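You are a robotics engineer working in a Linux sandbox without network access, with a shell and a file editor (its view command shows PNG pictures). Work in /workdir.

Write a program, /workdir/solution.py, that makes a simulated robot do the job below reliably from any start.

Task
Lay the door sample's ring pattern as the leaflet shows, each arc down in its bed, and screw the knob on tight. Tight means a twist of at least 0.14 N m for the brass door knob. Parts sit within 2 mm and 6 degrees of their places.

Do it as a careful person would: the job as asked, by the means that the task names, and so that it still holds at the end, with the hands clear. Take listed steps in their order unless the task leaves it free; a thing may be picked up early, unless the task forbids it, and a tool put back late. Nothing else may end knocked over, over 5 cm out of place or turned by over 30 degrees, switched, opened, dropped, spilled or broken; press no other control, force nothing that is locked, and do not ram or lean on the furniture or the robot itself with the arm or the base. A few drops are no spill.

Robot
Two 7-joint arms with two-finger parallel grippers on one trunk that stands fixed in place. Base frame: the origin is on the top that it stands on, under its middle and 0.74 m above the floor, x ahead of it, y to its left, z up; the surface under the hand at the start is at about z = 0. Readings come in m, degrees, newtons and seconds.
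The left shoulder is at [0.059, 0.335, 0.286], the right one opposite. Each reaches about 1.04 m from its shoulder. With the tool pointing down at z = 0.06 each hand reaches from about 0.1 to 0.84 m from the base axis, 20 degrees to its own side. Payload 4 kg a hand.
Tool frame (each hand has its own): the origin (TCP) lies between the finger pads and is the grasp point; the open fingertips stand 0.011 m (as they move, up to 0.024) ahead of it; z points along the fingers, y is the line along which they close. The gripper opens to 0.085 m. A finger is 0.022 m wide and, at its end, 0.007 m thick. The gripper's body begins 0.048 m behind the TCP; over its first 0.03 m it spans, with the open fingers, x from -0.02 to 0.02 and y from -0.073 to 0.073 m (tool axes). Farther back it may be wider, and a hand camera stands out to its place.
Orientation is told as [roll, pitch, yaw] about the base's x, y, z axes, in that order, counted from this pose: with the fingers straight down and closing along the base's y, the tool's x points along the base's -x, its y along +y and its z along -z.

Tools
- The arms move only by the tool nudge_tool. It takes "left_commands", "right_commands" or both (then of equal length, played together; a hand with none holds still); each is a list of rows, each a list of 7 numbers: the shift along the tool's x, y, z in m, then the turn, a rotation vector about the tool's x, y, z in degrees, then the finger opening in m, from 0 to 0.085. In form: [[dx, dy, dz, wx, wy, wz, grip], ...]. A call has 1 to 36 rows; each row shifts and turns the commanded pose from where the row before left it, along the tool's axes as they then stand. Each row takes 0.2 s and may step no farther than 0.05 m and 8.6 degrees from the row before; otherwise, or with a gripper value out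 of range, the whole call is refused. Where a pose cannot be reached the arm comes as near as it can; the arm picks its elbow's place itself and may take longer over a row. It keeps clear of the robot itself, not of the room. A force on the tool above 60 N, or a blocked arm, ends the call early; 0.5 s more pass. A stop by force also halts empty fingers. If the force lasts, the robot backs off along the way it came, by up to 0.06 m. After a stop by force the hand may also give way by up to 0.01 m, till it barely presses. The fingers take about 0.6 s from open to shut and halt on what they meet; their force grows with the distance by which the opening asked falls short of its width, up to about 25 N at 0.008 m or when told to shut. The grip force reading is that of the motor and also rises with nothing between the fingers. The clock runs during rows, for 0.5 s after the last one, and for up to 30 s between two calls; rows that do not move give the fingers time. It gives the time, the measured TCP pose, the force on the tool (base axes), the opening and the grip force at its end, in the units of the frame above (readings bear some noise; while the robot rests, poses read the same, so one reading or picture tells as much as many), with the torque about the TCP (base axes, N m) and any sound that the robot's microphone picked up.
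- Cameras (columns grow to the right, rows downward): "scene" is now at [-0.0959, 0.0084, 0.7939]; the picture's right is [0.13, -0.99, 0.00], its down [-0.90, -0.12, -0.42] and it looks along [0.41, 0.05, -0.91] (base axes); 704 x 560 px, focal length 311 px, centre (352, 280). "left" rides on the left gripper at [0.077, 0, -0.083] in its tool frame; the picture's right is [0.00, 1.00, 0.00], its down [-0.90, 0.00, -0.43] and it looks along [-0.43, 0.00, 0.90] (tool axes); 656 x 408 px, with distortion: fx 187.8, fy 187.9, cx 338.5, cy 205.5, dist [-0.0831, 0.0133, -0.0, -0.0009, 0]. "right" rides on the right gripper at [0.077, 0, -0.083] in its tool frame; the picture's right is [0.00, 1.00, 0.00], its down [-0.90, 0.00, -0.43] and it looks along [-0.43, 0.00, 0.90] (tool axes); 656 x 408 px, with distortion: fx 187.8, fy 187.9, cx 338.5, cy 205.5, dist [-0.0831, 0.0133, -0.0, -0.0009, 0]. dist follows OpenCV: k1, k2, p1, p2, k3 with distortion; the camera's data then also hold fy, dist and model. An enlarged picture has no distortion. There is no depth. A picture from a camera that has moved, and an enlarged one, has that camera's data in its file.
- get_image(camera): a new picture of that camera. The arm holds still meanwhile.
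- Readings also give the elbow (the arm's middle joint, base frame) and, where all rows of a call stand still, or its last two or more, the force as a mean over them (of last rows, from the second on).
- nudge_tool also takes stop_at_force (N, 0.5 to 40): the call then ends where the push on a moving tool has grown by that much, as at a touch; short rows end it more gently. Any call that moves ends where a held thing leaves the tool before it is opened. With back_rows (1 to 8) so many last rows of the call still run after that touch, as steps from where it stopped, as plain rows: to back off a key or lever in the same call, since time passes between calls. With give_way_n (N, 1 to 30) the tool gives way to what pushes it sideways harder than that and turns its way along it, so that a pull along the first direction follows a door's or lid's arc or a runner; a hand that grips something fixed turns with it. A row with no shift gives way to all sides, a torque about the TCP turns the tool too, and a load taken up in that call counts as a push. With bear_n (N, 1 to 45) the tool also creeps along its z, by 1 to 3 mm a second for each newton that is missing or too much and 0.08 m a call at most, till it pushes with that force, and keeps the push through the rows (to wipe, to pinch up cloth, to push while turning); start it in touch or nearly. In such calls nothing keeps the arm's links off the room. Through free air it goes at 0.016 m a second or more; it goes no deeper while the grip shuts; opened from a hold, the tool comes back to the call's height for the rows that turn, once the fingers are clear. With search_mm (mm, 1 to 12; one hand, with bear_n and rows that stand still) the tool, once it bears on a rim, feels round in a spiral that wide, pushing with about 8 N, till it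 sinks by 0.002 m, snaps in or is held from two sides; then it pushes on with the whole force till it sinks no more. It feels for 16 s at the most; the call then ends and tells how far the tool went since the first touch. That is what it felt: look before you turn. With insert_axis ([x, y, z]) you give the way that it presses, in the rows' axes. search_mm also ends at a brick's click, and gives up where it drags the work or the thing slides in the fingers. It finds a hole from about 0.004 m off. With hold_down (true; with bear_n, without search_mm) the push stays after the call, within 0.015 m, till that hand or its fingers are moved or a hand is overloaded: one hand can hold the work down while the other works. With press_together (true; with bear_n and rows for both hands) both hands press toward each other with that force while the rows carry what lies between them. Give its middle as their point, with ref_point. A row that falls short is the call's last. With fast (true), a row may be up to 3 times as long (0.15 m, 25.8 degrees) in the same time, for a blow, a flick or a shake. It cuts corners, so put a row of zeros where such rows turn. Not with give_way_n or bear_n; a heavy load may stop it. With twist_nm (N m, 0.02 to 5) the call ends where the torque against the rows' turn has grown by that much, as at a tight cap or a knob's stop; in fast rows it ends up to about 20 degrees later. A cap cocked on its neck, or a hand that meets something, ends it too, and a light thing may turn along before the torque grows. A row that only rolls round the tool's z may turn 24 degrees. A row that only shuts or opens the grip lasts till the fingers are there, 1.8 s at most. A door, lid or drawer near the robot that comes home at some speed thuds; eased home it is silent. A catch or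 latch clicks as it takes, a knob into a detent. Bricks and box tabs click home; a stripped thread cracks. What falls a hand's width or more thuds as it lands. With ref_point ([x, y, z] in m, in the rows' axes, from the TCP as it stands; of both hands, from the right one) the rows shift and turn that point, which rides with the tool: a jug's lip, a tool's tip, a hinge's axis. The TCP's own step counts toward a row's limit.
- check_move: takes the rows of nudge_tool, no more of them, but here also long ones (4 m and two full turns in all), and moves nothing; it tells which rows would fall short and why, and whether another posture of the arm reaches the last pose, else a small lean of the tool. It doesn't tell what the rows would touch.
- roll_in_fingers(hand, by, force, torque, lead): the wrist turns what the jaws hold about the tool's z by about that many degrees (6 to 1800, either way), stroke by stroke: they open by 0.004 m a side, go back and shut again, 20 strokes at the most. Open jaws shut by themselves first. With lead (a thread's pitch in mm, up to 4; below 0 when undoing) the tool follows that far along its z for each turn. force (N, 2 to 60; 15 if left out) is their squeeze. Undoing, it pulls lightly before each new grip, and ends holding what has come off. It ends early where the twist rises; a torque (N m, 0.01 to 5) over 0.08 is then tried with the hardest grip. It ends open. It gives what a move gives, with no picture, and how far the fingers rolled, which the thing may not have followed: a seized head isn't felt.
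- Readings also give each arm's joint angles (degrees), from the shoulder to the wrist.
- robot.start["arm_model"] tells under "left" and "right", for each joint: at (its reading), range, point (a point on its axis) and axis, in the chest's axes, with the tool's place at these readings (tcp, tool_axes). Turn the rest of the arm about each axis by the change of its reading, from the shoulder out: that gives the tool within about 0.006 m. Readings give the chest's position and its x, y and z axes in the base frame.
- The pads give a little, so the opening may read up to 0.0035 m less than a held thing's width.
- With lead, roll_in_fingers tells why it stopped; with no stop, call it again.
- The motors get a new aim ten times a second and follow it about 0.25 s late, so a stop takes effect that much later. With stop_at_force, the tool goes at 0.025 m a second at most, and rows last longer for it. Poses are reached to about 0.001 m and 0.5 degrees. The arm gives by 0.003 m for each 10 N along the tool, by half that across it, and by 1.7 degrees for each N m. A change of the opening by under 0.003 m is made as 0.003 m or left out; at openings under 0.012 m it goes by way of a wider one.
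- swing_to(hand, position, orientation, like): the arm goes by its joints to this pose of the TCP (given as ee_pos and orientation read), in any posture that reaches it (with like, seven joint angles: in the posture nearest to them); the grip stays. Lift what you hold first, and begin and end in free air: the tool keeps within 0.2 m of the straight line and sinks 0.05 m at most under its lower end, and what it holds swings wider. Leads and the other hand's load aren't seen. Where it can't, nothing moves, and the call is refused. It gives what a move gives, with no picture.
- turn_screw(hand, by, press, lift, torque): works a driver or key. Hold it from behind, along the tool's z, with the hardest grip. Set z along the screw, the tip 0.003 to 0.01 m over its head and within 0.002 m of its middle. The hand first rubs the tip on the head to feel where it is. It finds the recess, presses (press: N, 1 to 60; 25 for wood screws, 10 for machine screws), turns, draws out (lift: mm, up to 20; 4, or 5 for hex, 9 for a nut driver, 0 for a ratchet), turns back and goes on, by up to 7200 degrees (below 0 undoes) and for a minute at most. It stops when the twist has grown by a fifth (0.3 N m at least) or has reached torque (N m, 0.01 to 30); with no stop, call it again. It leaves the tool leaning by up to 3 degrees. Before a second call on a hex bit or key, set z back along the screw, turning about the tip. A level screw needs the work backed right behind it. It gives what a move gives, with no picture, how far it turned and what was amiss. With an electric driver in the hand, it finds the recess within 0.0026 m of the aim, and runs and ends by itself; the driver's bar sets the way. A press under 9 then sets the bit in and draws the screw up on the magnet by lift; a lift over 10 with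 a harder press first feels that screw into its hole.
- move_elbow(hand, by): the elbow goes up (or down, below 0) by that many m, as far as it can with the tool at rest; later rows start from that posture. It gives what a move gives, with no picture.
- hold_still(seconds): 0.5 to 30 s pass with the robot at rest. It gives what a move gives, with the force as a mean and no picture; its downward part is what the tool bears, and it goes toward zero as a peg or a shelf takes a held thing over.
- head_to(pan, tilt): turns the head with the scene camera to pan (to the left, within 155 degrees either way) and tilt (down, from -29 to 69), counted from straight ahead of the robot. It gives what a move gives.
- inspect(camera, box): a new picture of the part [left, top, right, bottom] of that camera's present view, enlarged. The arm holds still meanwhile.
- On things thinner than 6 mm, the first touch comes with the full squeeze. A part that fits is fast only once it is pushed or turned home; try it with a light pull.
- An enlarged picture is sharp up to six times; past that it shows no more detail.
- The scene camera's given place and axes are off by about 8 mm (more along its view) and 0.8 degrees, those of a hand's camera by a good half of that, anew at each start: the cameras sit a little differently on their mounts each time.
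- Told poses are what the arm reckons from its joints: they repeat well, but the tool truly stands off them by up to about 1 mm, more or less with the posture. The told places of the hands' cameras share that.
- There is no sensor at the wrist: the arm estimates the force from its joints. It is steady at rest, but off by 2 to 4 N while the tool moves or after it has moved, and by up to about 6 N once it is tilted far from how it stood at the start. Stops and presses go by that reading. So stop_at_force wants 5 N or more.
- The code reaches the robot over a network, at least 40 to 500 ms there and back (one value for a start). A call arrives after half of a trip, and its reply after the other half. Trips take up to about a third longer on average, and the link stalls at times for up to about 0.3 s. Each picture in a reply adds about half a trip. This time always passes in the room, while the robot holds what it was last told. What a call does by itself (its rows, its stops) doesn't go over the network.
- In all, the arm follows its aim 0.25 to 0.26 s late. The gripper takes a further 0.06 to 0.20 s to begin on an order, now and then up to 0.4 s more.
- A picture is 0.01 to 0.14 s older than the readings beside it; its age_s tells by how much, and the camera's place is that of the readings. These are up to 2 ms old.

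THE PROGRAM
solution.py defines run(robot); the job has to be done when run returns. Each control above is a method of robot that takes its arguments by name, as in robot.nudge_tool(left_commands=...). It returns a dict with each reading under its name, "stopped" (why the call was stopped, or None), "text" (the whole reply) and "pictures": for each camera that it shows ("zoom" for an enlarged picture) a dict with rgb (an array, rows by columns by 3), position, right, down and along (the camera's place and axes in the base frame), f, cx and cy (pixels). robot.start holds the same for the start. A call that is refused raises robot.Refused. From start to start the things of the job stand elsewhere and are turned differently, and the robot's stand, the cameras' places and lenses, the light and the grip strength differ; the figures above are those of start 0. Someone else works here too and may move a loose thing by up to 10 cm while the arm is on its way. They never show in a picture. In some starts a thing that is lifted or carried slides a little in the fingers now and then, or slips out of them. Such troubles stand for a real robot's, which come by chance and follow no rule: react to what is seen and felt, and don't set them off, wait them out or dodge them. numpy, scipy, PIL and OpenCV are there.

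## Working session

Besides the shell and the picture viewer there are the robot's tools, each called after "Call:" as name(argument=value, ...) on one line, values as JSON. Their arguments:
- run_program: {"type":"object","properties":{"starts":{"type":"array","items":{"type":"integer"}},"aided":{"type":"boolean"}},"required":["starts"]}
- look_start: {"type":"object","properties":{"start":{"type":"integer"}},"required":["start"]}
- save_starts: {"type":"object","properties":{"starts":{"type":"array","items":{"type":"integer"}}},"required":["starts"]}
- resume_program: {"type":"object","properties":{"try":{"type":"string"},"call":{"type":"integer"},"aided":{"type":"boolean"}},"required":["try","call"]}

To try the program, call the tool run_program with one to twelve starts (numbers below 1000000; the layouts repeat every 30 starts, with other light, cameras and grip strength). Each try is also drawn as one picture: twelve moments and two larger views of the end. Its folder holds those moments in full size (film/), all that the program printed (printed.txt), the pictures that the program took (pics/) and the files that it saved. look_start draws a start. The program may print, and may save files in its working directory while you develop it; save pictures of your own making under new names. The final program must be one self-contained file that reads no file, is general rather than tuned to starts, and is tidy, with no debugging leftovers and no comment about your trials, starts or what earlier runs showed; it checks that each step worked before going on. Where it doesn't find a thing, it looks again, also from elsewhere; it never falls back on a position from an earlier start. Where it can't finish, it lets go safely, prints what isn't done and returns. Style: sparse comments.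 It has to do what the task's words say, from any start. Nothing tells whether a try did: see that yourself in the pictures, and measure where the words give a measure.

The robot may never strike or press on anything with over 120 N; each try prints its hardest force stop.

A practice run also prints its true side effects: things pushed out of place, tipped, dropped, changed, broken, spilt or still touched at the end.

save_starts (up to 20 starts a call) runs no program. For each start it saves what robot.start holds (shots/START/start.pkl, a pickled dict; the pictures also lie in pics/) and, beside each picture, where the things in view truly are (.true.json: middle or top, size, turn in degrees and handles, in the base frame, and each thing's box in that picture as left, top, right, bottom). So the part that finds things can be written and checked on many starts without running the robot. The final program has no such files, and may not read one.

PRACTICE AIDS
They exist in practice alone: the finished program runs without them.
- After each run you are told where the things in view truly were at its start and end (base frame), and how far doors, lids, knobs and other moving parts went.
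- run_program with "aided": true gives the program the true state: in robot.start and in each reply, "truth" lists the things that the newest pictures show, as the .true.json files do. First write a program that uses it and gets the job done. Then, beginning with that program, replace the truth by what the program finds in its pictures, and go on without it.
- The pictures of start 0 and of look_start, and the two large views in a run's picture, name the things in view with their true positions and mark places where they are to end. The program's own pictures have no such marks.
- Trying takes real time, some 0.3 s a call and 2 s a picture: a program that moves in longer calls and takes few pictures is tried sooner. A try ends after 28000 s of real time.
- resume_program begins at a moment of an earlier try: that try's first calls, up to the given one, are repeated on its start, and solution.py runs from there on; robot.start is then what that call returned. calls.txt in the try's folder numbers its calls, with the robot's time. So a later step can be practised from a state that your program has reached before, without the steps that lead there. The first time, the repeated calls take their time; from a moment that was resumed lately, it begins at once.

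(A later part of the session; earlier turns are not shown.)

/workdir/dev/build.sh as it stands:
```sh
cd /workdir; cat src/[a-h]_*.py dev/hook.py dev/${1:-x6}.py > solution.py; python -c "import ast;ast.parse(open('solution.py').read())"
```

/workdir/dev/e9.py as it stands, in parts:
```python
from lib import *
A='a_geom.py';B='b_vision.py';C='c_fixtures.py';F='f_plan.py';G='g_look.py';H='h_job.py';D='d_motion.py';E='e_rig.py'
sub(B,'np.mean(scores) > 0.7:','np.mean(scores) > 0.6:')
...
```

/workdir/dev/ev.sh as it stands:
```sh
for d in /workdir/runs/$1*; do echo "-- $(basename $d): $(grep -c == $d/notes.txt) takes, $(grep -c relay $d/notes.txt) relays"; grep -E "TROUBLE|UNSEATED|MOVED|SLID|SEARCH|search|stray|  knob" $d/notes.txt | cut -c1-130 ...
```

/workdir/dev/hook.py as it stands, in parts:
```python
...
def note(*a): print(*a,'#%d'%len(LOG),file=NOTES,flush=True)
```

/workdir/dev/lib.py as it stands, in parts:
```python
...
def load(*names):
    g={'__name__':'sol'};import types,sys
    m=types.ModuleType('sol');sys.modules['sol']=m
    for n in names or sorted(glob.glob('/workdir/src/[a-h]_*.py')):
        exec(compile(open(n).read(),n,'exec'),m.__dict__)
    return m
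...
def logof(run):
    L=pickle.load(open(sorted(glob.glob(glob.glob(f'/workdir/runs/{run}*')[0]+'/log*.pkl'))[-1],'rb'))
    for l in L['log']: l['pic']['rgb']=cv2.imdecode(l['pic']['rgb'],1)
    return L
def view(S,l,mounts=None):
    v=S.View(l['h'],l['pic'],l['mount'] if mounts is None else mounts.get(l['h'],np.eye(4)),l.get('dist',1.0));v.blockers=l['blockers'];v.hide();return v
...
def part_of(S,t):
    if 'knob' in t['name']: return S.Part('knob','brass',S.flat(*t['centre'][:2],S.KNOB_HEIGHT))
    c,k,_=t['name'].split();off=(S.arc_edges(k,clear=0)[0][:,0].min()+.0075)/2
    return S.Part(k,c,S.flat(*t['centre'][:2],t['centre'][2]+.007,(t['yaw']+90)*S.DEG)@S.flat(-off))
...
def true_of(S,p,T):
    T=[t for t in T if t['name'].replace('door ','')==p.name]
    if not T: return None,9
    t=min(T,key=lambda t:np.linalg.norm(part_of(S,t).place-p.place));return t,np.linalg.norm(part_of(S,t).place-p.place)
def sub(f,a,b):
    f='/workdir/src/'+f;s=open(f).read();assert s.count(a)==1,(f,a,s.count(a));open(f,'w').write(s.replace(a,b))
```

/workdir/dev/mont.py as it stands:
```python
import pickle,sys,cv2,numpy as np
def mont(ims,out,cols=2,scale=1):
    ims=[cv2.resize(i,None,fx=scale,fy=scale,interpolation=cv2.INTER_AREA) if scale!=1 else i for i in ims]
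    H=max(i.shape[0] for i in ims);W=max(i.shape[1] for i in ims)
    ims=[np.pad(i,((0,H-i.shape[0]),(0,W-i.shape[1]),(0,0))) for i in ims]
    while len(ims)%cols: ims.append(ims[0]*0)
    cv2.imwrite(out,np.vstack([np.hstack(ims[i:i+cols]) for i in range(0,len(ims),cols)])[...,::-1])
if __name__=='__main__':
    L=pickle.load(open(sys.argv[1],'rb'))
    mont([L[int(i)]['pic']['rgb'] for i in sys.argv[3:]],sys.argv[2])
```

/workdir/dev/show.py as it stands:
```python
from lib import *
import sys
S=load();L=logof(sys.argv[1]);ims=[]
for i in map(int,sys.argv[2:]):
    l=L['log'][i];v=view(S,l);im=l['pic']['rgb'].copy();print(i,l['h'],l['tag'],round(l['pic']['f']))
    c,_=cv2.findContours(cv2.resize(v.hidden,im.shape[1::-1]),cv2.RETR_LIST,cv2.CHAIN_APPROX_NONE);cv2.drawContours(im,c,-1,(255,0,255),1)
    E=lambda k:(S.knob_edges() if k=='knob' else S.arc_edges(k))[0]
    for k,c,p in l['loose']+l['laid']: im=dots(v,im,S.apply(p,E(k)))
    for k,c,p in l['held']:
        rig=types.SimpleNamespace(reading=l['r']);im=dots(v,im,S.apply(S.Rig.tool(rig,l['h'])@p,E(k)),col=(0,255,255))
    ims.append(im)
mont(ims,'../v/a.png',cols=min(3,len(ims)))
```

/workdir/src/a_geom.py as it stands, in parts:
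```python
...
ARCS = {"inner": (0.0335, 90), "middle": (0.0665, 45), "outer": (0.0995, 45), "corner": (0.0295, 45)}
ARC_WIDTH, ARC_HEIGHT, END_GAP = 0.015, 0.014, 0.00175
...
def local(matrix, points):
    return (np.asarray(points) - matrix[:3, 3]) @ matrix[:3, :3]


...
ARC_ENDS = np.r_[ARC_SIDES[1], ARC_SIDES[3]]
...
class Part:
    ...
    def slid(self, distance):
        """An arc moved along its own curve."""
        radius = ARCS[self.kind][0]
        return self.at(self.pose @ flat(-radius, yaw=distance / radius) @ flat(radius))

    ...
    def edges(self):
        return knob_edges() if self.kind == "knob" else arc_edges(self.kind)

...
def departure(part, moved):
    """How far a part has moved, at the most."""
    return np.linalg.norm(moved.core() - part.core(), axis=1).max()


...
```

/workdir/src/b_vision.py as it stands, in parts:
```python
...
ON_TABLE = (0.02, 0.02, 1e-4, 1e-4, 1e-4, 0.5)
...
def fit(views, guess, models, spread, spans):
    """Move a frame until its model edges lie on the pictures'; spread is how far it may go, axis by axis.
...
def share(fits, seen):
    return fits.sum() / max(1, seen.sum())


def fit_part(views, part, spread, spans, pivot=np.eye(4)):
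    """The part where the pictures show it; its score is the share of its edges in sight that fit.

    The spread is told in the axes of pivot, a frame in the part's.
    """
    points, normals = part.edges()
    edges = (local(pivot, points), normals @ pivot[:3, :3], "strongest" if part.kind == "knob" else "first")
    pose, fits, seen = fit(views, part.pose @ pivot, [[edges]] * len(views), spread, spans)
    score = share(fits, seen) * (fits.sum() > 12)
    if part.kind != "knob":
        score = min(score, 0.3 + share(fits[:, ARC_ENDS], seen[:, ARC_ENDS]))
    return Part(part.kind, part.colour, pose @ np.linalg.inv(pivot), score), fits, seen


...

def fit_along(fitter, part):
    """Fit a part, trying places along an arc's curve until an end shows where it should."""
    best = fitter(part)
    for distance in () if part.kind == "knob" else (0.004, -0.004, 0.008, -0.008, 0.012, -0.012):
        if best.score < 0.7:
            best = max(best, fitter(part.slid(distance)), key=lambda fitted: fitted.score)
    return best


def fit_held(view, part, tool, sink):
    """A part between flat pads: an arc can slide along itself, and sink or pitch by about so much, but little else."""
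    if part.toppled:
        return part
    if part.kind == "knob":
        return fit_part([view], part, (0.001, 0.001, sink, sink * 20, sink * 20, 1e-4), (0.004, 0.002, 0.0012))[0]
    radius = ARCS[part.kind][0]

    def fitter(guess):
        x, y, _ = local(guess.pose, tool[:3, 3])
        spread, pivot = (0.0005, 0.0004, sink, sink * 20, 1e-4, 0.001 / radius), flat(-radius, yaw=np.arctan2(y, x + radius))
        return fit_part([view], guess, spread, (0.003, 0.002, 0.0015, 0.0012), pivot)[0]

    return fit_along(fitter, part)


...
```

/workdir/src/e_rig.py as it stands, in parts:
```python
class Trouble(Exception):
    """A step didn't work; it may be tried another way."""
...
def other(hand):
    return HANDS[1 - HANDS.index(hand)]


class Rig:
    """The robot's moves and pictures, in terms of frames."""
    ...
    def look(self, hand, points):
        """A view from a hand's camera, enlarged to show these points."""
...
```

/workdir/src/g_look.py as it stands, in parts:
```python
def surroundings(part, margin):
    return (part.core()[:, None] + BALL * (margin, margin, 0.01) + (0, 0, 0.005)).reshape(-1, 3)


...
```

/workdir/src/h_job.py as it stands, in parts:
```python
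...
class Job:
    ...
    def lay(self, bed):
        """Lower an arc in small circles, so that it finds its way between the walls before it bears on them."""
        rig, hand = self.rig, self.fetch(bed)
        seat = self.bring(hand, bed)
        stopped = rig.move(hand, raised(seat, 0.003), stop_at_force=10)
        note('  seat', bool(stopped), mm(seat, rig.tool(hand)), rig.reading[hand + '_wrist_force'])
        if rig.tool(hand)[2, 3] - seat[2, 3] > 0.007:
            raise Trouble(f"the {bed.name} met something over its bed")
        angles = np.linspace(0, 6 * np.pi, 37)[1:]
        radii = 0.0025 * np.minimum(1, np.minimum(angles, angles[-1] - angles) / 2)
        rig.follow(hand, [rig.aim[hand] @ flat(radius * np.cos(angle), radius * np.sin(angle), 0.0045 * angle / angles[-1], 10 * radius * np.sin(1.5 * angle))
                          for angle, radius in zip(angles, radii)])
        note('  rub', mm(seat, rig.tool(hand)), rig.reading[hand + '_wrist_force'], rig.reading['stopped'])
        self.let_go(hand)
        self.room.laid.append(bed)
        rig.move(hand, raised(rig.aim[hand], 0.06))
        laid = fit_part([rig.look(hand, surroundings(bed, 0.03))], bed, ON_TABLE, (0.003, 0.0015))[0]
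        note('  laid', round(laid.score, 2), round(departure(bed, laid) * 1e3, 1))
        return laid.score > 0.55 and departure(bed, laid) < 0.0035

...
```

```bash
cd /workdir && grep -n -B14 -A12 "SLID #81" runs/022_start9/notes.txt | cut -c1-150; cd dev; python show.py 022_start9 78 79 80 81 86 87;  grep -n -B6 -A8 "met something beside" ../runs/022_start14/notes.txt | cut -c1-150
```

```text
95-== gold outer arc left 0.0 direct 0 0 395.7 #71
96-width gold outer arc 0.0157 0.0159 39.2 moved 0.0013 #73
97-gripped 0.89 0.6 0.1 -0.0 0.0 0.0 0.2 #74
98-  held 0.87 0.2 0.5 -0.0 0.0 0.0 0.3 #75
99-  door 374 466 0.4 -0.4 -0.5 -0.1 0.0 0.1 #75
100-  held 0.96 -0.1 0.6 -0.0 0.0 0.0 0.3 #76
101-  door 355 429 0.7 -0.3 -0.1 -0.1 -0.0 0.0 #76
102-  seat False 0.4 0.1 -2.5 -0.2 -0.1 0.1 [-1.0, 2.2, -0.2] #76
103-  rub 0.2 -0.6 0.0 -0.2 -0.0 0.2 [-0.7, 1.5, 2.5] None #76
104-  laid 0.9 0.8 #77
105-== teal outer arc right 5.2 direct 0 0 422.1 #77
106-width teal outer arc 0.0157 0.0155 39.0 moved 0.0016 #79
107-gripped 0.82 0.4 -1.4 0.0 0.0 -0.0 -0.8 #80
108-  held 0.88 -0.0 8.8 0.0 -0.0 -0.0 5.0 #81
109:SLID #81
110-  door 241 274 -0.3 0.1 -0.6 0.2 0.2 -0.1 #81
111-  held 0.94 0.3 0.3 0.0 -0.0 -0.0 0.1 #82
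112-  door 212 247 -0.2 -0.1 -0.4 0.2 0.2 0.0 #82
113-  seat False 0.1 -0.3 -3.1 -0.0 0.0 -0.3 [-2.3, -0.5, 3.2] #82
114-  rub 0.7 -0.3 -0.9 -0.0 -0.1 0.1 [-4.9, -0.9, 4.8] None #82
115-  laid 0.72 1.5 #83
116-== gold outer arc right 0.6 direct 0 0 460.2 #83
117-width gold outer arc 0.0157 0.0159 38.6 moved 0.0007 #85
118-gripped 0.98 0.6 0.2 -0.0 0.0 0.0 0.1 #86
119-  held 0.88 0.2 -0.2 -0.0 0.0 0.0 0.1 #87
120-  door 378 484 0.2 0.8 -0.1 -0.0 0.0 0.1 #87
121-  held 0.79 -0.3 -0.1 -0.0 0.0 0.0 -0.0 #88
78 right look/look_at/approach/take 484
79 right look/take/fetch/lay 526
80 right look/line_up/bring/lay 394
81 right look/line_up/bring/lay 377
86 right look/line_up/bring/lay 270
87 right look/line_up/bring/lay 262
86-  held 0.88 0.1 0.0 -0.0 0.0 0.0 0.2 #66
87-  door 352 446 0.0 0.3 -0.3 0.0 0.0 0.1 #66
88-  seat False 0.2 0.1 -3.1 -0.1 0.0 0.2 [0.5, 1.1, -0.7] #66
89-  rub 0.6 -0.6 -0.3 -0.2 0.0 0.3 [-0.4, 0.9, 4.6] None #66
90-  laid 1.0 0.9 #67
91-== gold outer arc right 0.0 direct 0 0 426.5 #67
92:TROUBLE the fingers met something beside the gold outer arc 441.1 #69
93-== gold outer arc right 0.0 direct 0 0 442.5 #69
94-MOVED #71
95-== gold outer arc right 0.0 direct 0 0 455.5 #71
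96-width gold outer arc 0.0157 0.016 38.5 moved 0.0011 #73
97-gripped 0.81 0.4 -0.4 -0.0 -0.0 0.0 -0.3 #74
98-  held 1.0 0.2 0.1 -0.0 -0.0 0.0 -0.0 #75
99-  door 366 470 0.5 0.1 -0.4 -0.0 -0.0 -0.1 #75
100-  held 1.0 -0.0 -0.2 0.0 -0.0 -0.0 0.0 #76
```

View /workdir/v/a.png

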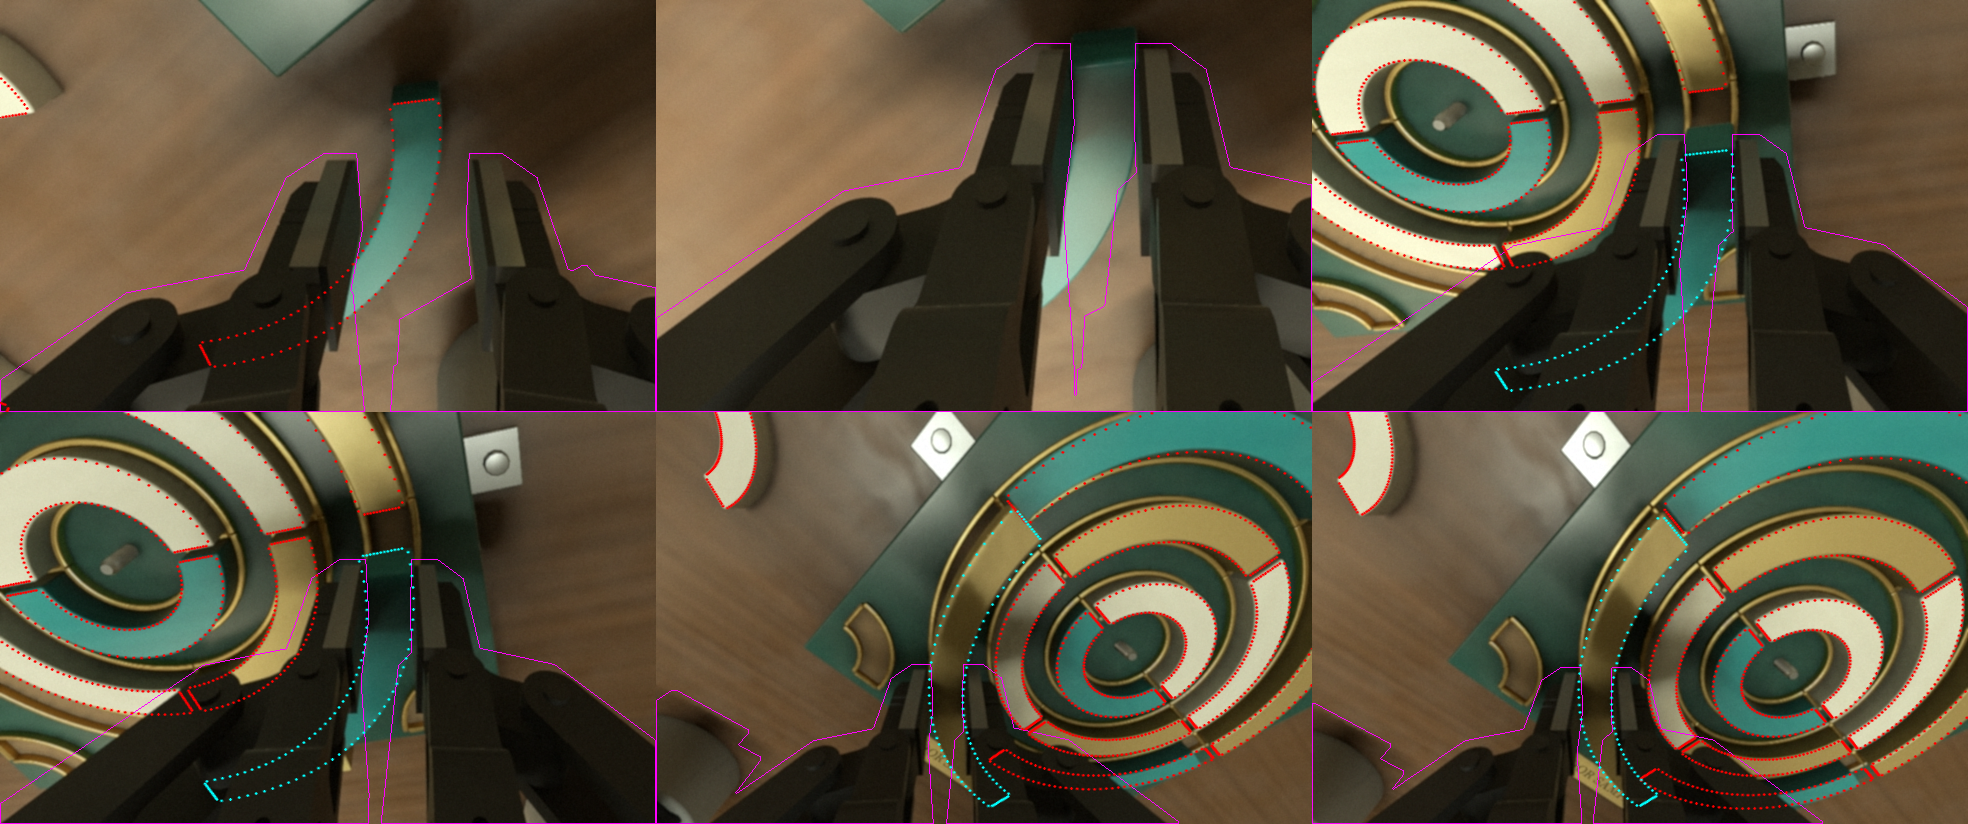

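```bash
cd /workdir/dev && cat > t39.py <<'EOF'
from lib import *
import sys,os
S=load()
def cases():
    out=[]
    for d in sorted(glob.glob('/workdir/runs/0*')):
        n=os.path.basename(d)
        if n<'014' or not glob.glob(d+'/log*.pkl'): continue
        L=logof(n);G=L['log']
        for i,l in enumerate(G):
            if 'line_up' not in l['tag'] or not l.get('truth') or not l['held'] or l['held'][0][0]=='knob': continue
            tool=S.Rig.tool(types.SimpleNamespace(reading=l['r']),l['h']);k,c,p=l['held'][0];part=S.Part(k,c,tool@p)
            t,dist=true_of(S,part,l['truth'])
            if dist>.03: continue
            l=dict(l);l['pic']=dict(l['pic'],rgb=cv2.imencode('.png',l['pic']['rgb'])[1])
            out.append((n,i,l,tool,t))
    return out
if __name__=='__main__':
    f='/tmp/held.pkl'
    if not os.path.exists(f) or len(sys.argv)>1: pickle.dump(cases(),open(f,'wb'))
    R=[]
    for n,i,l,tool,t in pickle.load(open(f,'rb')):
        l['pic']['rgb']=cv2.imdecode(l['pic']['rgb'],1);v=view(S,l);k,c,p=l['held'][0];part=S.Part(k,c,tool@p);T=part_of(S,t)
        along=lambda q:S.local(T.pose,q.place)[1]*1e3
        row=[]
        for d in(0,.004,-.004):
            g=part.slid(-along(part)/1e3+d) if d else part
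            f_=S.fit_held(v,g,tool,1e-5);use=f_ if f_.score>.7 and S.departure(g,f_)>.002 else g
            row+=[along(g),along(use),f_.score]
        R.append(row)
        if abs(row[1])>2.5: print(n,i,part.name,t['tilt'],np.round(row[:3],1))
    R=np.array(R);print(len(R),'err>2.5:',(abs(R[:,1::3])>2.5).sum(0),'>5:',(abs(R[:,1::3])>5).sum(0),'rms',np.sqrt((R[:,1::3]**2).mean(0)).round(2),'low',(R[:,2::3]<=.7).sum(0))
EOF
time python t39.py new
```

```text
014_start0 38 cream middle arc 0 [-3.8 -3.8  0.5]
014_start0 39 cream middle arc 0 [-3.2 -3.2  0.5]
015_start3 48 cream middle arc 0 [-2.7 -2.7  0.9]
018_start5 64 cream middle arc 0 [3.2 3.2 0.8]
018_start5 65 cream middle arc 0 [2.9 2.9 0.9]
019_start5 59 cream middle arc 0 [2.8 2.8 0.9]
019_start5 94 teal outer arc 1 [-4.1 -4.1  0.9]
019_start5 95 teal outer arc 1 [-3.9 -5.7  0.9]
019_start7 42 cream middle arc 0 [2.5 2.5 1. ]
019_start7 43 cream middle arc 0 [2.7 2.7 1. ]
019_start7 54 cream middle arc 0 [-2.5 -2.5  0.9]
022_start9 42 cream middle arc 1 [-3.7 -3.7  0.9]
022_start9 52 gold middle arc 1 [0.5 2.6 0.7]
022_start9 80 teal outer arc 0 [-0.9  7.9  0.9]
022_start9 81 teal outer arc 0 [7.7 7.7 0.9]
438 err>2.5: [15 81 51] >5: [ 3 24  8] rms [1.23 2.51 1.65] low [7 9 7]
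real	0m48.489s
user	0m46.588s
sys	0m2.081s
```

```bash
cd /workdir/dev && cp ../src/b_vision.py /tmp/b0.py && python - <<'EOF'
from lib import *
B='b_vision.py'
sub(B,'''def fit_part(views, part, spread, spans, pivot=np.eye(4)):
    """The part where the pictures show it; its score is the share of its edges in sight that fit.

    The spread is told in the axes of pivot, a frame in the part's.
    """
    points, normals = part.edges()
''','''def fit_part(views, part, spread, spans, pivot=np.eye(4), edges=None):
    """The part where the pictures show it; its score is the share of its edges in sight that fit.

    The spread is told in the axes of pivot, a frame in the part's.
    """
    points, normals = edges or part.edges()
''')
sub(B,'''    edges = (local(pivot, points), normals @ pivot[:3, :3], "strongest" if part.kind == "knob" else "first")
    pose, fits, seen = fit(views, part.pose @ pivot, [[edges]] * len(views), spread, spans)''','''    model = [(local(pivot, points), normals @ pivot[:3, :3], "strongest" if part.kind == "knob" else "first")]
    pose, fits, seen = fit(views, part.pose @ pivot, [model] * len(views), spread, spans)''')
sub(B,'''    radius = ARCS[part.kind][0]

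    def fitter(guess):''','''    radius, (points, normals) = ARCS[part.kind][0], part.edges()
    sight = local(part.pose, view.pose[:3, 3]) - points
    facing = (sight * normals).sum(1) > 0.25 * np.linalg.norm(sight, axis=1)
    # An end that faces the camera shows two edges; with both in the model, one isn't taken for the other.
    points[ARC_ENDS[::2], 2] -= (ARC_HEIGHT - 0.0005) * facing[ARC_ENDS[::2]]

    def fitter(guess):''')
sub(B,'(0.003, 0.002, 0.0015, 0.0012), pivot)[0]','(0.003, 0.002, 0.0015, 0.0012), pivot, (points, normals))[0]')
EOF
python t39.py | tail -14; sed -i 's/if best.score < 0.7:/if best.score < 0.85:/' ../src/b_vision.py;  python t39.py | tail -1
```

```text
014_start0 38 cream middle arc 0 [-3.8 -3.8  0.4]
014_start0 39 cream middle arc 0 [-3.2 -3.2  0.6]
015_start3 48 cream middle arc 0 [-2.7 -2.7  0.9]
018_start5 64 cream middle arc 0 [3.2 3.2 0.8]
018_start5 65 cream middle arc 0 [2.9 2.9 0.9]
019_start5 59 cream middle arc 0 [2.8 2.8 0.9]
019_start5 94 teal outer arc 1 [-4.1 -4.1  0.7]
019_start7 42 cream middle arc 0 [2.5 2.5 1. ]
019_start7 43 cream middle arc 0 [2.7 2.7 1. ]
019_start7 54 cream middle arc 0 [-2.5 -2.5  0.9]
022_start9 42 cream middle arc 1 [-3.7 -3.7  0.9]
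022_start9 52 gold middle arc 1 [0.5 2.6 0.7]
438 err>2.5: [12 78 52] >5: [ 0 22  7] rms [1.08 2.34 1.66] low [7 8 7]
438 err>2.5: [18 25 26] >5: [4 7 5] rms [1.41 1.61 1.73] low [7 6 6]
```

```bash
cd /workdir/dev && cat > t40.py <<'EOF'
from lib import *
S=load();REC=[]
fp=S.fit_part
def spy(*a):
    r=fp(*a);REC.append((r[0],S.share(r[1],r[2]),r[1][:,S.ARC_ENDS].sum(),r[2][:,S.ARC_ENDS].sum()));return r
S.fit_part=spy
S.fit_along=lambda f,p:[f(p.slid(d)) for d in(0,.004,-.004,.008,-.008,.012,-.012)][0]
out=[];rng=np.random.default_rng(0)
for n,i,l,tool,t in pickle.load(open('/tmp/held.pkl','rb')):
    l['pic']['rgb']=cv2.imdecode(l['pic']['rgb'],1);v=view(S,l);k,c,p=l['held'][0];part=S.Part(k,c,tool@p);T=part_of(S,t)
    along=lambda q:S.local(T.pose,q.place)[1]*1e3
    for d in(0,rng.choice([-1,1])*rng.uniform(.003,.007)):
        g=part.slid(-along(part)/1e3+d) if d else part
        REC.clear();S.fit_held(v,g,tool,1e-5)
        out.append((n,i,part.name,bool(d),along(g),np.array([(along(q),s,a,b) for q,s,a,b in REC])))
pickle.dump(out,open('/tmp/sl.pkl','wb'))
EOF
time python t40.py; cat > t41.py <<'EOF'
import pickle,numpy as np
O=pickle.load(open('/tmp/sl.pkl','rb'))
def ev(rule,show=False):
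    E=[[],[]]
    for n,i,name,sl,g,R in O:
        a,s,ef,es=R.T;e=ef/np.maximum(es,1);k,sc=rule(a-g,s,e,es)
        r=a[k] if sc>.7 and abs(a[k]-g)>1.8 else g;E[sl].append(r)
        if show and abs(r)>3.5 and show=='all' or show and not sl and abs(r)>3.5: print(n,i,name,sl,round(g,1),round(r,1),es[0],np.c_[a,s,e].round(1).tolist()[:5])
    return [((abs(np.array(e))>2.5).sum().item(),(abs(np.array(e))>4.5).sum().item()) for e in E]
def seq(th):
    def rule(d,s,e,es):
        sc=np.minimum(s,.3+e);k=0
        for j in range(1,7):
            if sc[k]<th and sc[j]>sc[k]: k=j
        return k,sc[k]
    return rule
for th in(.7,.8,.85): print('seq',th,ev(seq(th)))
for off in(.3,.15,0):
  for pen in(0,.01,.02,.03,.04):
    def rule(d,s,e,es):
        sc=np.minimum(s,off+e);k=np.argmax(sc-pen*abs(d));return k,min(s[k],.3+e[k])
    print('min',off,pen,ev(rule),end=' | ')
  print()
for pen in(0,.01,.02,.03,.04):
    def rule(d,s,e,es):
        k=np.argmax(s+e-pen*abs(d));return k,min(s[k],.3+e[k])
    print('sum',pen,ev(rule),end=' | ')
EOF
python t41.py
```

```text
seq 0.7 [(12, 0), (83, 50)]
seq 0.8 [(14, 3), (34, 16)]
seq 0.85 [(18, 4), (25, 11)]
min 0.3 0 [(19, 5), (18, 6)] | min 0.3 0.01 [(14, 0), (21, 10)] | min 0.3 0.02 [(14, 0), (27, 12)] | min 0.3 0.03 [(12, 0), (39, 23)] | min 0.3 0.04 [(12, 0), (57, 36)] | 
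min 0.15 0 [(16, 3), (19, 7)] | min 0.15 0.01 [(13, 0), (22, 10)] | min 0.15 0.02 [(13, 0), (26, 12)] | min 0.15 0.03 [(11, 0), (29, 14)] | min 0.15 0.04 [(12, 0), (36, 17)] | 
min 0 0 [(15, 2), (17, 7)] | min 0 0.01 [(14, 1), (20, 10)] | min 0 0.02 [(13, 0), (21, 10)] | min 0 0.03 [(12, 0), (22, 11)] | min 0 0.04 [(12, 0), (24, 12)] | 
sum 0 [(13, 1), (17, 8)] | sum 0.01 [(12, 0), (19, 9)] | sum 0.02 [(12, 0), (22, 10)] | sum 0.03 [(12, 0), (22, 9)] | sum 0.04 [(12, 0), (23, 10)] | 
real	0m59.668s
user	0m59.428s
sys	0m0.293s
```

```bash
cd /workdir/dev && python - <<'EOF'
from lib import *
B='b_vision.py';H='h_job.py'
s=open('../src/'+B).read();i=s.index('def fit_along');j=s.index('def fit_held')
open('../src/'+B,'w').write(s[:i]+'''def fit_along(fitter, part):
    """Fit a part; if an arc fits badly, try other places along its curve too, favouring the near ones."""
    fits = [fitter(part)]
    if part.kind != "knob" and fits[0].score < 0.88:
        fits += [fitter(part.slid(distance)) for distance in (0.004, -0.004, 0.008, -0.008, 0.012, -0.012)]
    return max(fits, key=lambda fitted: fitted.score - 15 * departure(part, fitted))


'''+s[j:])
sub(H,'''        if rig.tool(hand)[2, 3] - seat[2, 3] > 0.007:
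            raise Trouble(f"the {bed.name} met something over its bed")
''','''        if rig.tool(hand)[2, 3] - seat[2, 3] > 0.007:
            note('TROUBLE blocked', bed.name)
            self.planner.failed.append((*self.attempt, 2.0))
            return False
''')
sub(H,'''        """Lower an arc in small circles, so that it finds its way between the walls before it bears on them."""
''','''        """Lower an arc in small circles, so that it finds its way between the walls; tells whether it seems to be in."""
''')
sub(H,'''        laid = fit_part([rig.look(hand, surroundings(bed, 0.03))], bed, ON_TABLE, (0.003, 0.0015))[0]
''','''        view = rig.look(hand, surroundings(bed, 0.03))
        laid = fit_along(lambda guess: fit_part([view], guess, ON_TABLE, (0.003, 0.0015))[0], bed)
''')
EOF
python t39.py | tail -1; cat t35.py; cat > t42.py <<'EOF'
from lib import *
import os
S=load();R=[]
for d in sorted(glob.glob('/workdir/runs/0*')):
    n=os.path.basename(d)
    if n<'018' or not glob.glob(d+'/log*.pkl'): continue
    for i,l in enumerate(logof(n)['log']):
        if not l['tag'].startswith('look/lay/'): continue
        v=view(S,l);bed=S.Part(*l['laid'][-1]);t,dist=true_of(S,bed,l['truth'])
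        p=S.fit_along(lambda g:S.fit_part([v],g,S.ON_TABLE,(.003,.0015))[0],bed);ok=p.score>.55 and S.departure(bed,p)<.0035;R.append(ok)
        if not ok or dist>.003: print(n,i,bed.name,ok,round(p.score,2),round(S.departure(bed,p)*1e3,1),round(dist*1e3,1))
print(len(R))
EOF
python t42.py
```

```text
438 err>2.5: [14 21 23] >5: [0 3 3] rms [1.1  1.19 1.25] low [7 6 6]
from lib import *
import sys
S=load();R={}
for run in sys.argv[1:]:
  L=logof(run);G=L['log']
  for g in groups(G,'check_beds'):
    K=lookout(S,L,G[g[0]]);V=[view(S,G[i]) for i in g]
    for v in V: v.told=K.room.door@np.linalg.inv(K.locate_door(v,[]))@v.told;v.hide()
    for bed in K.room.laid:
        if bed.kind in('knob','corner'): continue
        t,_=true_of(S,bed,sum((G[i]['truth'] for i in g),[]));r=[]
        for lift,spans in((.001,(.002,.0015,.0015)),(.0015,(.0025,.002,.0015,.0015,.0015))):
            p=S.fit_part(V,bed.at(S.raised(bed.pose,lift)),S.ANYHOW,spans)[0];sh=(p.core()-bed.core())*1e3;r+=[sh[[0,-1],2].max(),sh[:,2].max(),p.score]
        R.setdefault(t['foot_top_z']==[.018,.032],[]).append(r)
pickle.dump(R,open('/tmp/R%s.pkl'%sys.argv[1],'wb'))
019_start5 96 teal outer arc True 0.89 1.8 4.9
019_start7 78 teal outer arc False 0.88 4.6 0.5
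022_start9 28 cream inner arc False 0.93 5.0 0.4
022_start9 82 teal outer arc False 0.91 4.9 8.7
154
```

```bash
cd /workdir; sh dev/build.sh
```

```text
(no output)
```

Call:
run_program(starts=[39,15,16,17,18,19], aided=true)

```text
start 39: the program ran to its end; ended at 1184 s after 487 calls; force stops 0; side effects: none; picture: runs/023_start39/film.png
truly, at the start (base frame, m): cream inner arc middle [0.188, -0.452, 0.007], turned -82.0 degrees; teal inner arc middle [0.469, -0.583, 0.007], turned 100.0 degrees; gold middle arc middle [0.101, -0.128, 0.007], turned 82.0 degrees; cream middle arc middle [0.278, -0.372, 0.007], turned 109.0 degrees; gold middle arc middle [0.358, -0.537, 0.007], turned 113.0 degrees; cream middle arc middle [0.431, -0.359, 0.007], turned -140.0 degrees; teal outer arc middle [0.118, 0.018, 0.007], turned 105.0 degrees; gold outer arc middle [0.471, -0.064, 0.007], turned -93.0 degrees; teal outer arc middle [0.623, 0.182, 0.007], turned 53.0 degrees; gold outer arc middle [0.244, 0.344, 0.007], turned 27.0 degrees; cream corner arc middle [0.436, 0.267, 0.007], turned -8.0 degrees; cream corner arc middle [0.345, 0.176, 0.007], turned 132.0 degrees; cream corner arc middle [0.24, 0.054, 0.007], turned -164.0 degrees; cream corner arc middle [0.162, 0.181, 0.007], turned -24.0 degrees; door sample leaflet middle [0.615, -0.144, 0.133], turned -89.0 degrees
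truly, at the end (base frame, m): cream inner arc middle [0.331, -0.15, 0.025], turned -90.0 degrees; teal inner arc middle [0.289, -0.15, 0.025], turned 90.0 degrees; gold middle arc middle [0.269, -0.191, 0.025], turned 135.0 degrees; cream middle arc middle [0.269, -0.108, 0.025], turned 45.0 degrees; gold middle arc middle [0.351, -0.108, 0.025], turned -45.0 degrees; cream middle arc middle [0.351, -0.191, 0.025], turned -135.0 degrees; teal outer arc middle [0.248, -0.211, 0.025], turned 135.0 degrees; gold outer arc middle [0.371, -0.211, 0.025], turned -135.0 degrees; teal outer arc middle [0.371, -0.088, 0.025], turned -45.0 degrees; gold outer arc middle [0.249, -0.088, 0.025], turned 45.0 degrees; cream corner arc middle [0.209, -0.251, 0.025], turned -44.0 degrees; cream corner arc middle [0.411, -0.049, 0.025], turned 135.0 degrees; cream corner arc middle [0.411, -0.251, 0.025], turned 45.0 degrees; cream corner arc middle [0.209, -0.049, 0.025], turned -135.0 degrees; brass door knob middle [0.31, -0.15, 0.037], turned 80.0 degrees

start 15: the program ran to its end; ended at 1112 s after 489 calls; force stops 0; side effects: none; picture: runs/023_start15/film.png
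truly, at the start (base frame, m): cream inner arc middle [0.219, -0.366, 0.007], turned -16.0 degrees; teal inner arc middle [0.413, -0.272, 0.007], turned -28.0 degrees; gold middle arc middle [0.16, -0.082, 0.007], turned -46.0 degrees; cream middle arc middle [0.128, -0.217, 0.007], turned -111.0 degrees; gold middle arc middle [0.349, -0.123, 0.007], turned 43.0 degrees; cream middle arc middle [0.482, -0.122, 0.007], turned 73.0 degrees; teal outer arc middle [0.167, 0.235, 0.007], turned 74.0 degrees; gold outer arc middle [0.41, 0.433, 0.007], turned -96.0 degrees; teal outer arc middle [0.62, 0.402, 0.007], turned 24.0 degrees; gold outer arc middle [0.273, 0.377, 0.007], turned -172.0 degrees; cream corner arc middle [0.158, 0.401, 0.007], turned -120.0 degrees; cream corner arc middle [0.308, 0.567, 0.007], turned 109.0 degrees; cream corner arc middle [0.218, 0.503, 0.007], turned 24.0 degrees; cream corner arc middle [0.21, 0.587, 0.007], turned 170.0 degrees; brass door knob middle [0.54, -0.273, 0.019], turned 163.0 degrees; door sample leaflet middle [0.66, 0.106, 0.133], turned -89.0 degrees
truly, at the end (base frame, m): cream inner arc middle [0.382, 0.1, 0.025], turned -90.0 degrees; teal inner arc middle [0.339, 0.1, 0.025], turned 89.0 degrees; gold middle arc middle [0.401, 0.141, 0.025], turned -45.0 degrees; cream middle arc middle [0.319, 0.142, 0.025], turned 45.0 degrees; gold middle arc middle [0.319, 0.059, 0.025], turned 135.0 degrees; cream middle arc middle [0.401, 0.059, 0.025], turned -135.0 degrees; teal outer arc middle [0.299, 0.039, 0.025], turned 135.0 degrees; gold outer arc middle [0.422, 0.039, 0.025], turned -135.0 degrees; teal outer arc middle [0.422, 0.161, 0.025], turned -45.0 degrees; gold outer arc middle [0.299, 0.162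, 0.025], turned 45.0 degrees; cream corner arc middle [0.259, 0.201, 0.025], turned -135.0 degrees; cream corner arc middle [0.461, 0.201, 0.025], turned 135.0 degrees; cream corner arc middle [0.259, 0.0, 0.025], turned -44.0 degrees; cream corner arc middle [0.461, -0.001, 0.025], turned 45.0 degrees; brass door knob middle [0.36, 0.1, 0.037], turned 60.0 degrees

start 16: the program ran to its end; ended at 955 s after 459 calls; force stops 0; side effects: none; picture: runs/023_start16/film.png
truly, at the start (base frame, m): cream inner arc middle [0.217, -0.387, 0.007], turned 27.0 degrees; teal inner arc middle [0.33, -0.312, 0.007], turned -29.0 degrees; gold middle arc middle [0.534, -0.341, 0.007], turned -52.0 degrees; cream middle arc middle [0.403, -0.451, 0.007], turned 146.0 degrees; gold middle arc middle [0.515, 0.034, 0.007], turned 97.0 degrees; cream middle arc middle [0.106, -0.207, 0.007], turned -105.0 degrees; teal outer arc middle [0.081, 0.121, 0.007], turned 89.0 degrees; gold outer arc middle [0.206, 0.274, 0.007], turned 7.0 degrees; teal outer arc middle [0.465, 0.255, 0.007], turned -114.0 degrees; gold outer arc middle [0.332, 0.278, 0.007], turned -99.0 degrees; cream corner arc middle [0.198, 0.392, 0.007], turned -103.0 degrees; cream corner arc middle [0.337, 0.453, 0.007], turned 0.0 degrees; cream corner arc middle [0.587, 0.327, 0.007], turned 107.0 degrees; cream corner arc middle [0.458, 0.43, 0.007], turned 43.0 degrees; brass door knob middle [0.405, -0.196, 0.019], turned 114.0 degrees; door sample leaflet middle [0.659, 0.0, 0.133], turned -90.0 degrees
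truly, at the end (base frame, m): cream inner arc middle [0.381, 0.0, 0.025], turned -90.0 degrees; teal inner arc middle [0.338, 0.001, 0.025], turned 90.0 degrees; gold middle arc middle [0.401, 0.041, 0.025], turned -45.0 degrees; cream middle arc middle [0.401, -0.041, 0.025], turned -135.0 degrees; gold middle arc middle [0.319, -0.041, 0.025], turned 135.0 degrees; cream middle arc middle [0.318, 0.041, 0.025], turned 45.0 degrees; teal outer arc middle [0.298, -0.061, 0.025], turned 135.0 degrees; gold outer arc middle [0.299, 0.062, 0.025], turned 45.0 degrees; teal outer arc middle [0.421, 0.062, 0.025], turned -45.0 degrees; gold outer arc middle [0.421, -0.061, 0.025], turned -135.0 degrees; cream corner arc middle [0.259, 0.101, 0.025], turned -135.0 degrees; cream corner arc middle [0.259, -0.1, 0.025], turned -44.0 degrees; cream corner arc middle [0.461, 0.101, 0.025], turned 134.0 degrees; cream corner arc middle [0.46, -0.101, 0.025], turned 46.0 degrees; brass door knob middle [0.36, 0.0, 0.037], turned -108.0 degrees

start 17: the program ran to its end; ended at 1035 s after 498 calls; force stops 0; side effects: none; picture: runs/023_start17/film.png
truly, at the start (base frame, m): cream inner arc middle [0.388, -0.486, 0.007], turned 84.0 degrees; gold middle arc middle [0.187, -0.629, 0.007], turned -91.0 degrees; cream middle arc middle [0.19, -0.345, 0.007], turned 130.0 degrees; gold middle arc middle [0.296, -0.492, 0.007], turned 42.0 degrees; cream middle arc middle [0.592, -0.466, 0.007], turned -152.0 degrees; teal outer arc middle [0.324, 0.152, 0.007], turned -2.0 degrees; gold outer arc middle [0.473, -0.017, 0.007], turned -130.0 degrees; teal outer arc middle [0.139, 0.005, 0.007], turned 123.0 degrees; gold outer arc middle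 [0.496, 0.332, 0.007], turned -17.0 degrees; cream corner arc middle [0.247, 0.086, 0.007], turned -90.0 degrees; cream corner arc middle [0.497, 0.237, 0.007], turned -81.0 degrees; cream corner arc middle [0.25, 0.264, 0.007], turned -59.0 degrees; cream corner arc middle [0.339, 0.247, 0.007], turned 167.0 degrees; brass door knob middle [0.384, -0.389, 0.019], turned 80.0 degrees; door sample leaflet middle [0.664, -0.082, 0.133], turned -91.0 degrees
truly, at the end (base frame, m): cream inner arc middle [0.381, -0.2, 0.025], turned -90.0 degrees; teal inner arc middle [0.339, -0.2, 0.025], turned 90.0 degrees; gold middle arc middle [0.401, -0.158, 0.025], turned -45.0 degrees; cream middle arc middle [0.319, -0.159, 0.025], turned 46.0 degrees; gold middle arc middle [0.318, -0.241, 0.025], turned 135.0 degrees; cream middle arc middle [0.401, -0.241, 0.025], turned -135.0 degrees; teal outer arc middle [0.422, -0.138, 0.025], turned -45.0 degrees; gold outer arc middle [0.421, -0.261, 0.025], turned -135.0 degrees; teal outer arc middle [0.298, -0.261, 0.025], turned 135.0 degrees; gold outer arc middle [0.299, -0.138, 0.025], turned 45.0 degrees; cream corner arc middle [0.259, -0.301, 0.025], turned -46.0 degrees; cream corner arc middle [0.461, -0.099, 0.025], turned 135.0 degrees; cream corner arc middle [0.259, -0.099, 0.025], turned -136.0 degrees; cream corner arc middle [0.461, -0.301, 0.025], turned 45.0 degrees; brass door knob middle [0.36, -0.2, 0.037], turned 25.0 degrees

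start 18: the program ran to its end; ended at 1051 s after 436 calls; force stops 0; side effects: none; picture: runs/023_start18/film.png
truly, at the start (base frame, m): cream inner arc middle [0.216, -0.396, 0.007], turned -4.0 degrees; teal inner arc middle [0.316, -0.486, 0.007], turned -160.0 degrees; gold middle arc middle [0.45, -0.556, 0.007], turned -1.0 degrees; cream middle arc middle [0.074, -0.178, 0.007], turned 13.0 degrees; gold middle arc middle [0.35, -0.367, 0.007], turned -144.0 degrees; cream middle arc middle [0.528, -0.451, 0.007], turned 25.0 degrees; teal outer arc middle [0.093, 0.136, 0.007], turned -117.0 degrees; gold outer arc middle [0.306, 0.234, 0.007], turned 142.0 degrees; teal outer arc middle [0.447, 0.202, 0.007], turned -79.0 degrees; gold outer arc middle [0.34, 0.438, 0.007], turned -2.0 degrees; cream corner arc middle [0.195, 0.073, 0.007], turned -162.0 degrees; cream corner arc middle [0.617, 0.187, 0.007], turned 85.0 degrees; cream corner arc middle [0.31, 0.111, 0.007], turned -17.0 degrees; cream corner arc middle [0.572, 0.256, 0.007], turned -82.0 degrees; brass door knob middle [0.249, -0.589, 0.019], turned -52.0 degrees; door sample leaflet middle [0.62, -0.115, 0.133], turned -92.0 degrees
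truly, at the end (base frame, m): cream inner arc middle [0.381, -0.1, 0.025], turned -90.0 degrees; teal inner arc middle [0.339, -0.1, 0.025], turned 89.0 degrees; gold middle arc middle [0.401, -0.058, 0.025], turned -45.0 degrees; cream middle arc middle [0.319, -0.059, 0.025], turned 45.0 degrees; gold middle arc middle [0.319, -0.142, 0.025], turned 135.0 degrees; cream middle arc middle [0.401, -0.141, 0.025], turned -135.0 degrees; teal outer arc middle [0.299, -0.161, 0.025], turned 135.0 degrees; gold outer arc middle [0.299, -0.038, 0.025], turned 45.0 degrees; teal outer arc middle [0.422, -0.039, 0.025], turned -45.0 degrees; gold outer arc middle [0.422, -0.161, 0.025], turned -135.0 degrees; cream corner arc middle [0.461, 0.001, 0.025], turned 135.0 degrees; cream corner arc middle [0.259, -0.201, 0.025], turned -45.0 degrees; cream corner arc middle [0.461, -0.201, 0.025], turned 45.0 degrees; cream corner arc middle [0.259, 0.001, 0.025], turned -135.0 degrees; brass door knob middle [0.36, -0.1, 0.037], turned -53.0 degrees

start 19: the program ran to its end; ended at 954 s after 438 calls; force stops 0; side effects: none; picture: runs/023_start19/film.png
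truly, at the start (base frame, m): cream inner arc middle [0.309, -0.186, 0.007], turned 36.0 degrees; teal inner arc middle [0.408, -0.326, 0.007], turned -77.0 degrees; gold middle arc middle [0.168, 0.042, 0.007], turned -48.0 degrees; cream middle arc middle [0.498, -0.118, 0.007], turned 59.0 degrees; gold middle arc middle [0.335, -0.083, 0.007], turned 10.0 degrees; cream middle arc middle [0.176, -0.099, 0.007], turned -81.0 degrees; teal outer arc middle [0.287, 0.346, 0.007], turned 101.0 degrees; gold outer arc middle [0.395, 0.349, 0.007], turned -81.0 degrees; teal outer arc middle [0.485, 0.376, 0.007], turned -95.0 degrees; gold outer arc middle [0.328, 0.546, 0.007], turned -139.0 degrees; cream corner arc middle [0.443, 0.49, 0.007], turned -173.0 degrees; cream corner arc middle [0.214, 0.197, 0.007], turned 91.0 degrees; cream corner arc middle [0.568, 0.39, 0.007], turned 68.0 degrees; cream corner arc middle [0.183, 0.356, 0.007], turned -83.0 degrees; brass door knob middle [0.42, -0.183, 0.019], turned 36.0 degrees; door sample leaflet middle [0.657, 0.092, 0.133], turned -88.0 degrees
truly, at the end (base frame, m): cream inner arc middle [0.381, 0.101, 0.025], turned -90.0 degrees; teal inner arc middle [0.339, 0.1, 0.025], turned 90.0 degrees; gold middle arc middle [0.319, 0.059, 0.025], turned 135.0 degrees; cream middle arc middle [0.401, 0.059, 0.025], turned -135.0 degrees; gold middle arc middle [0.401, 0.142, 0.025], turned -45.0 degrees; cream middle arc middle [0.319, 0.141, 0.025], turned 45.0 degrees; teal outer arc middle [0.421, 0.162, 0.025], turned -45.0 degrees; gold outer arc middle [0.421, 0.039, 0.025], turned -135.0 degrees; teal outer arc middle [0.299, 0.039, 0.025], turned 135.0 degrees; gold outer arc middle [0.299,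 0.161, 0.025], turned 45.0 degrees; cream corner arc middle [0.461, 0.202, 0.025], turned 135.0 degrees; cream corner arc middle [0.259, -0.001, 0.025], turned -45.0 degrees; cream corner arc middle [0.461, -0.001, 0.025], turned 46.0 degrees; cream corner arc middle [0.258, 0.201, 0.025], turned -135.0 degrees; brass door knob middle [0.36, 0.1, 0.037], turned 117.0 degrees
```

```bash
cd /workdir; sh dev/ev.sh 023 | sed 's/array//g; s/np.float64//g'; cat runs/023*/printed.txt
```

```text
-- 023_start15: 20 takes, 4 relays
UNSEATED teal outer arc #97|SLID #102|  knob 0.83 -0.1 -0.2 0.1 0.4 -0.3 0.0 #152
-- 023_start16: 19 takes, 3 relays
search teal inner arc #16|stray teal inner arc 0.96 [ 0.3828 -0.3305  0.0134] 1 #20|MOVED #20|SLID #56|  knob 0.88 0.2 -0.1 0.3 0.0 -0.2 0.0 #144
-- 023_start17: 19 takes, 2 relays
SLID #91|UNSEATED gold outer arc #125|UNSEATED cream corner arc #138|  knob 0.85 0.2 -0.0 0.2 0.0 -0.2 0.0 #163
-- 023_start18: 18 takes, 2 relays
SLID #81|TROUBLE the cream corner arc slipped out 684.3 #108|search cream corner arc #108|stray cream corner arc 1.0 [0.6034 0.2004 0.0131] 3 #111|  knob 0.87 0.0 0.1 0.2 0.1 0.1 0.0 #136
-- 023_start19: 19 takes, 2 relays
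MOVED #66|TROUBLE the cream corner arc slipped out 487.8 #91|search cream corner arc #91|stray cream corner arc 0.8 [0.4406 0.4859 0.0127] 3 #95|  knob 0.83 -0.0 -0.0 0.3 -0.2 0.0 -0.0 #140
-- 023_start39: 20 takes, 4 relays
search gold middle arc #48|stray gold middle arc 0.99 [ 0.0742 -0.2039  0.0138] 3 #51|MOVED #51|UNSEATED gold outer arc #99|  knob 0.85 0.1 -0.2 0.2 -0.2 -0.2 -0.0 #153
```

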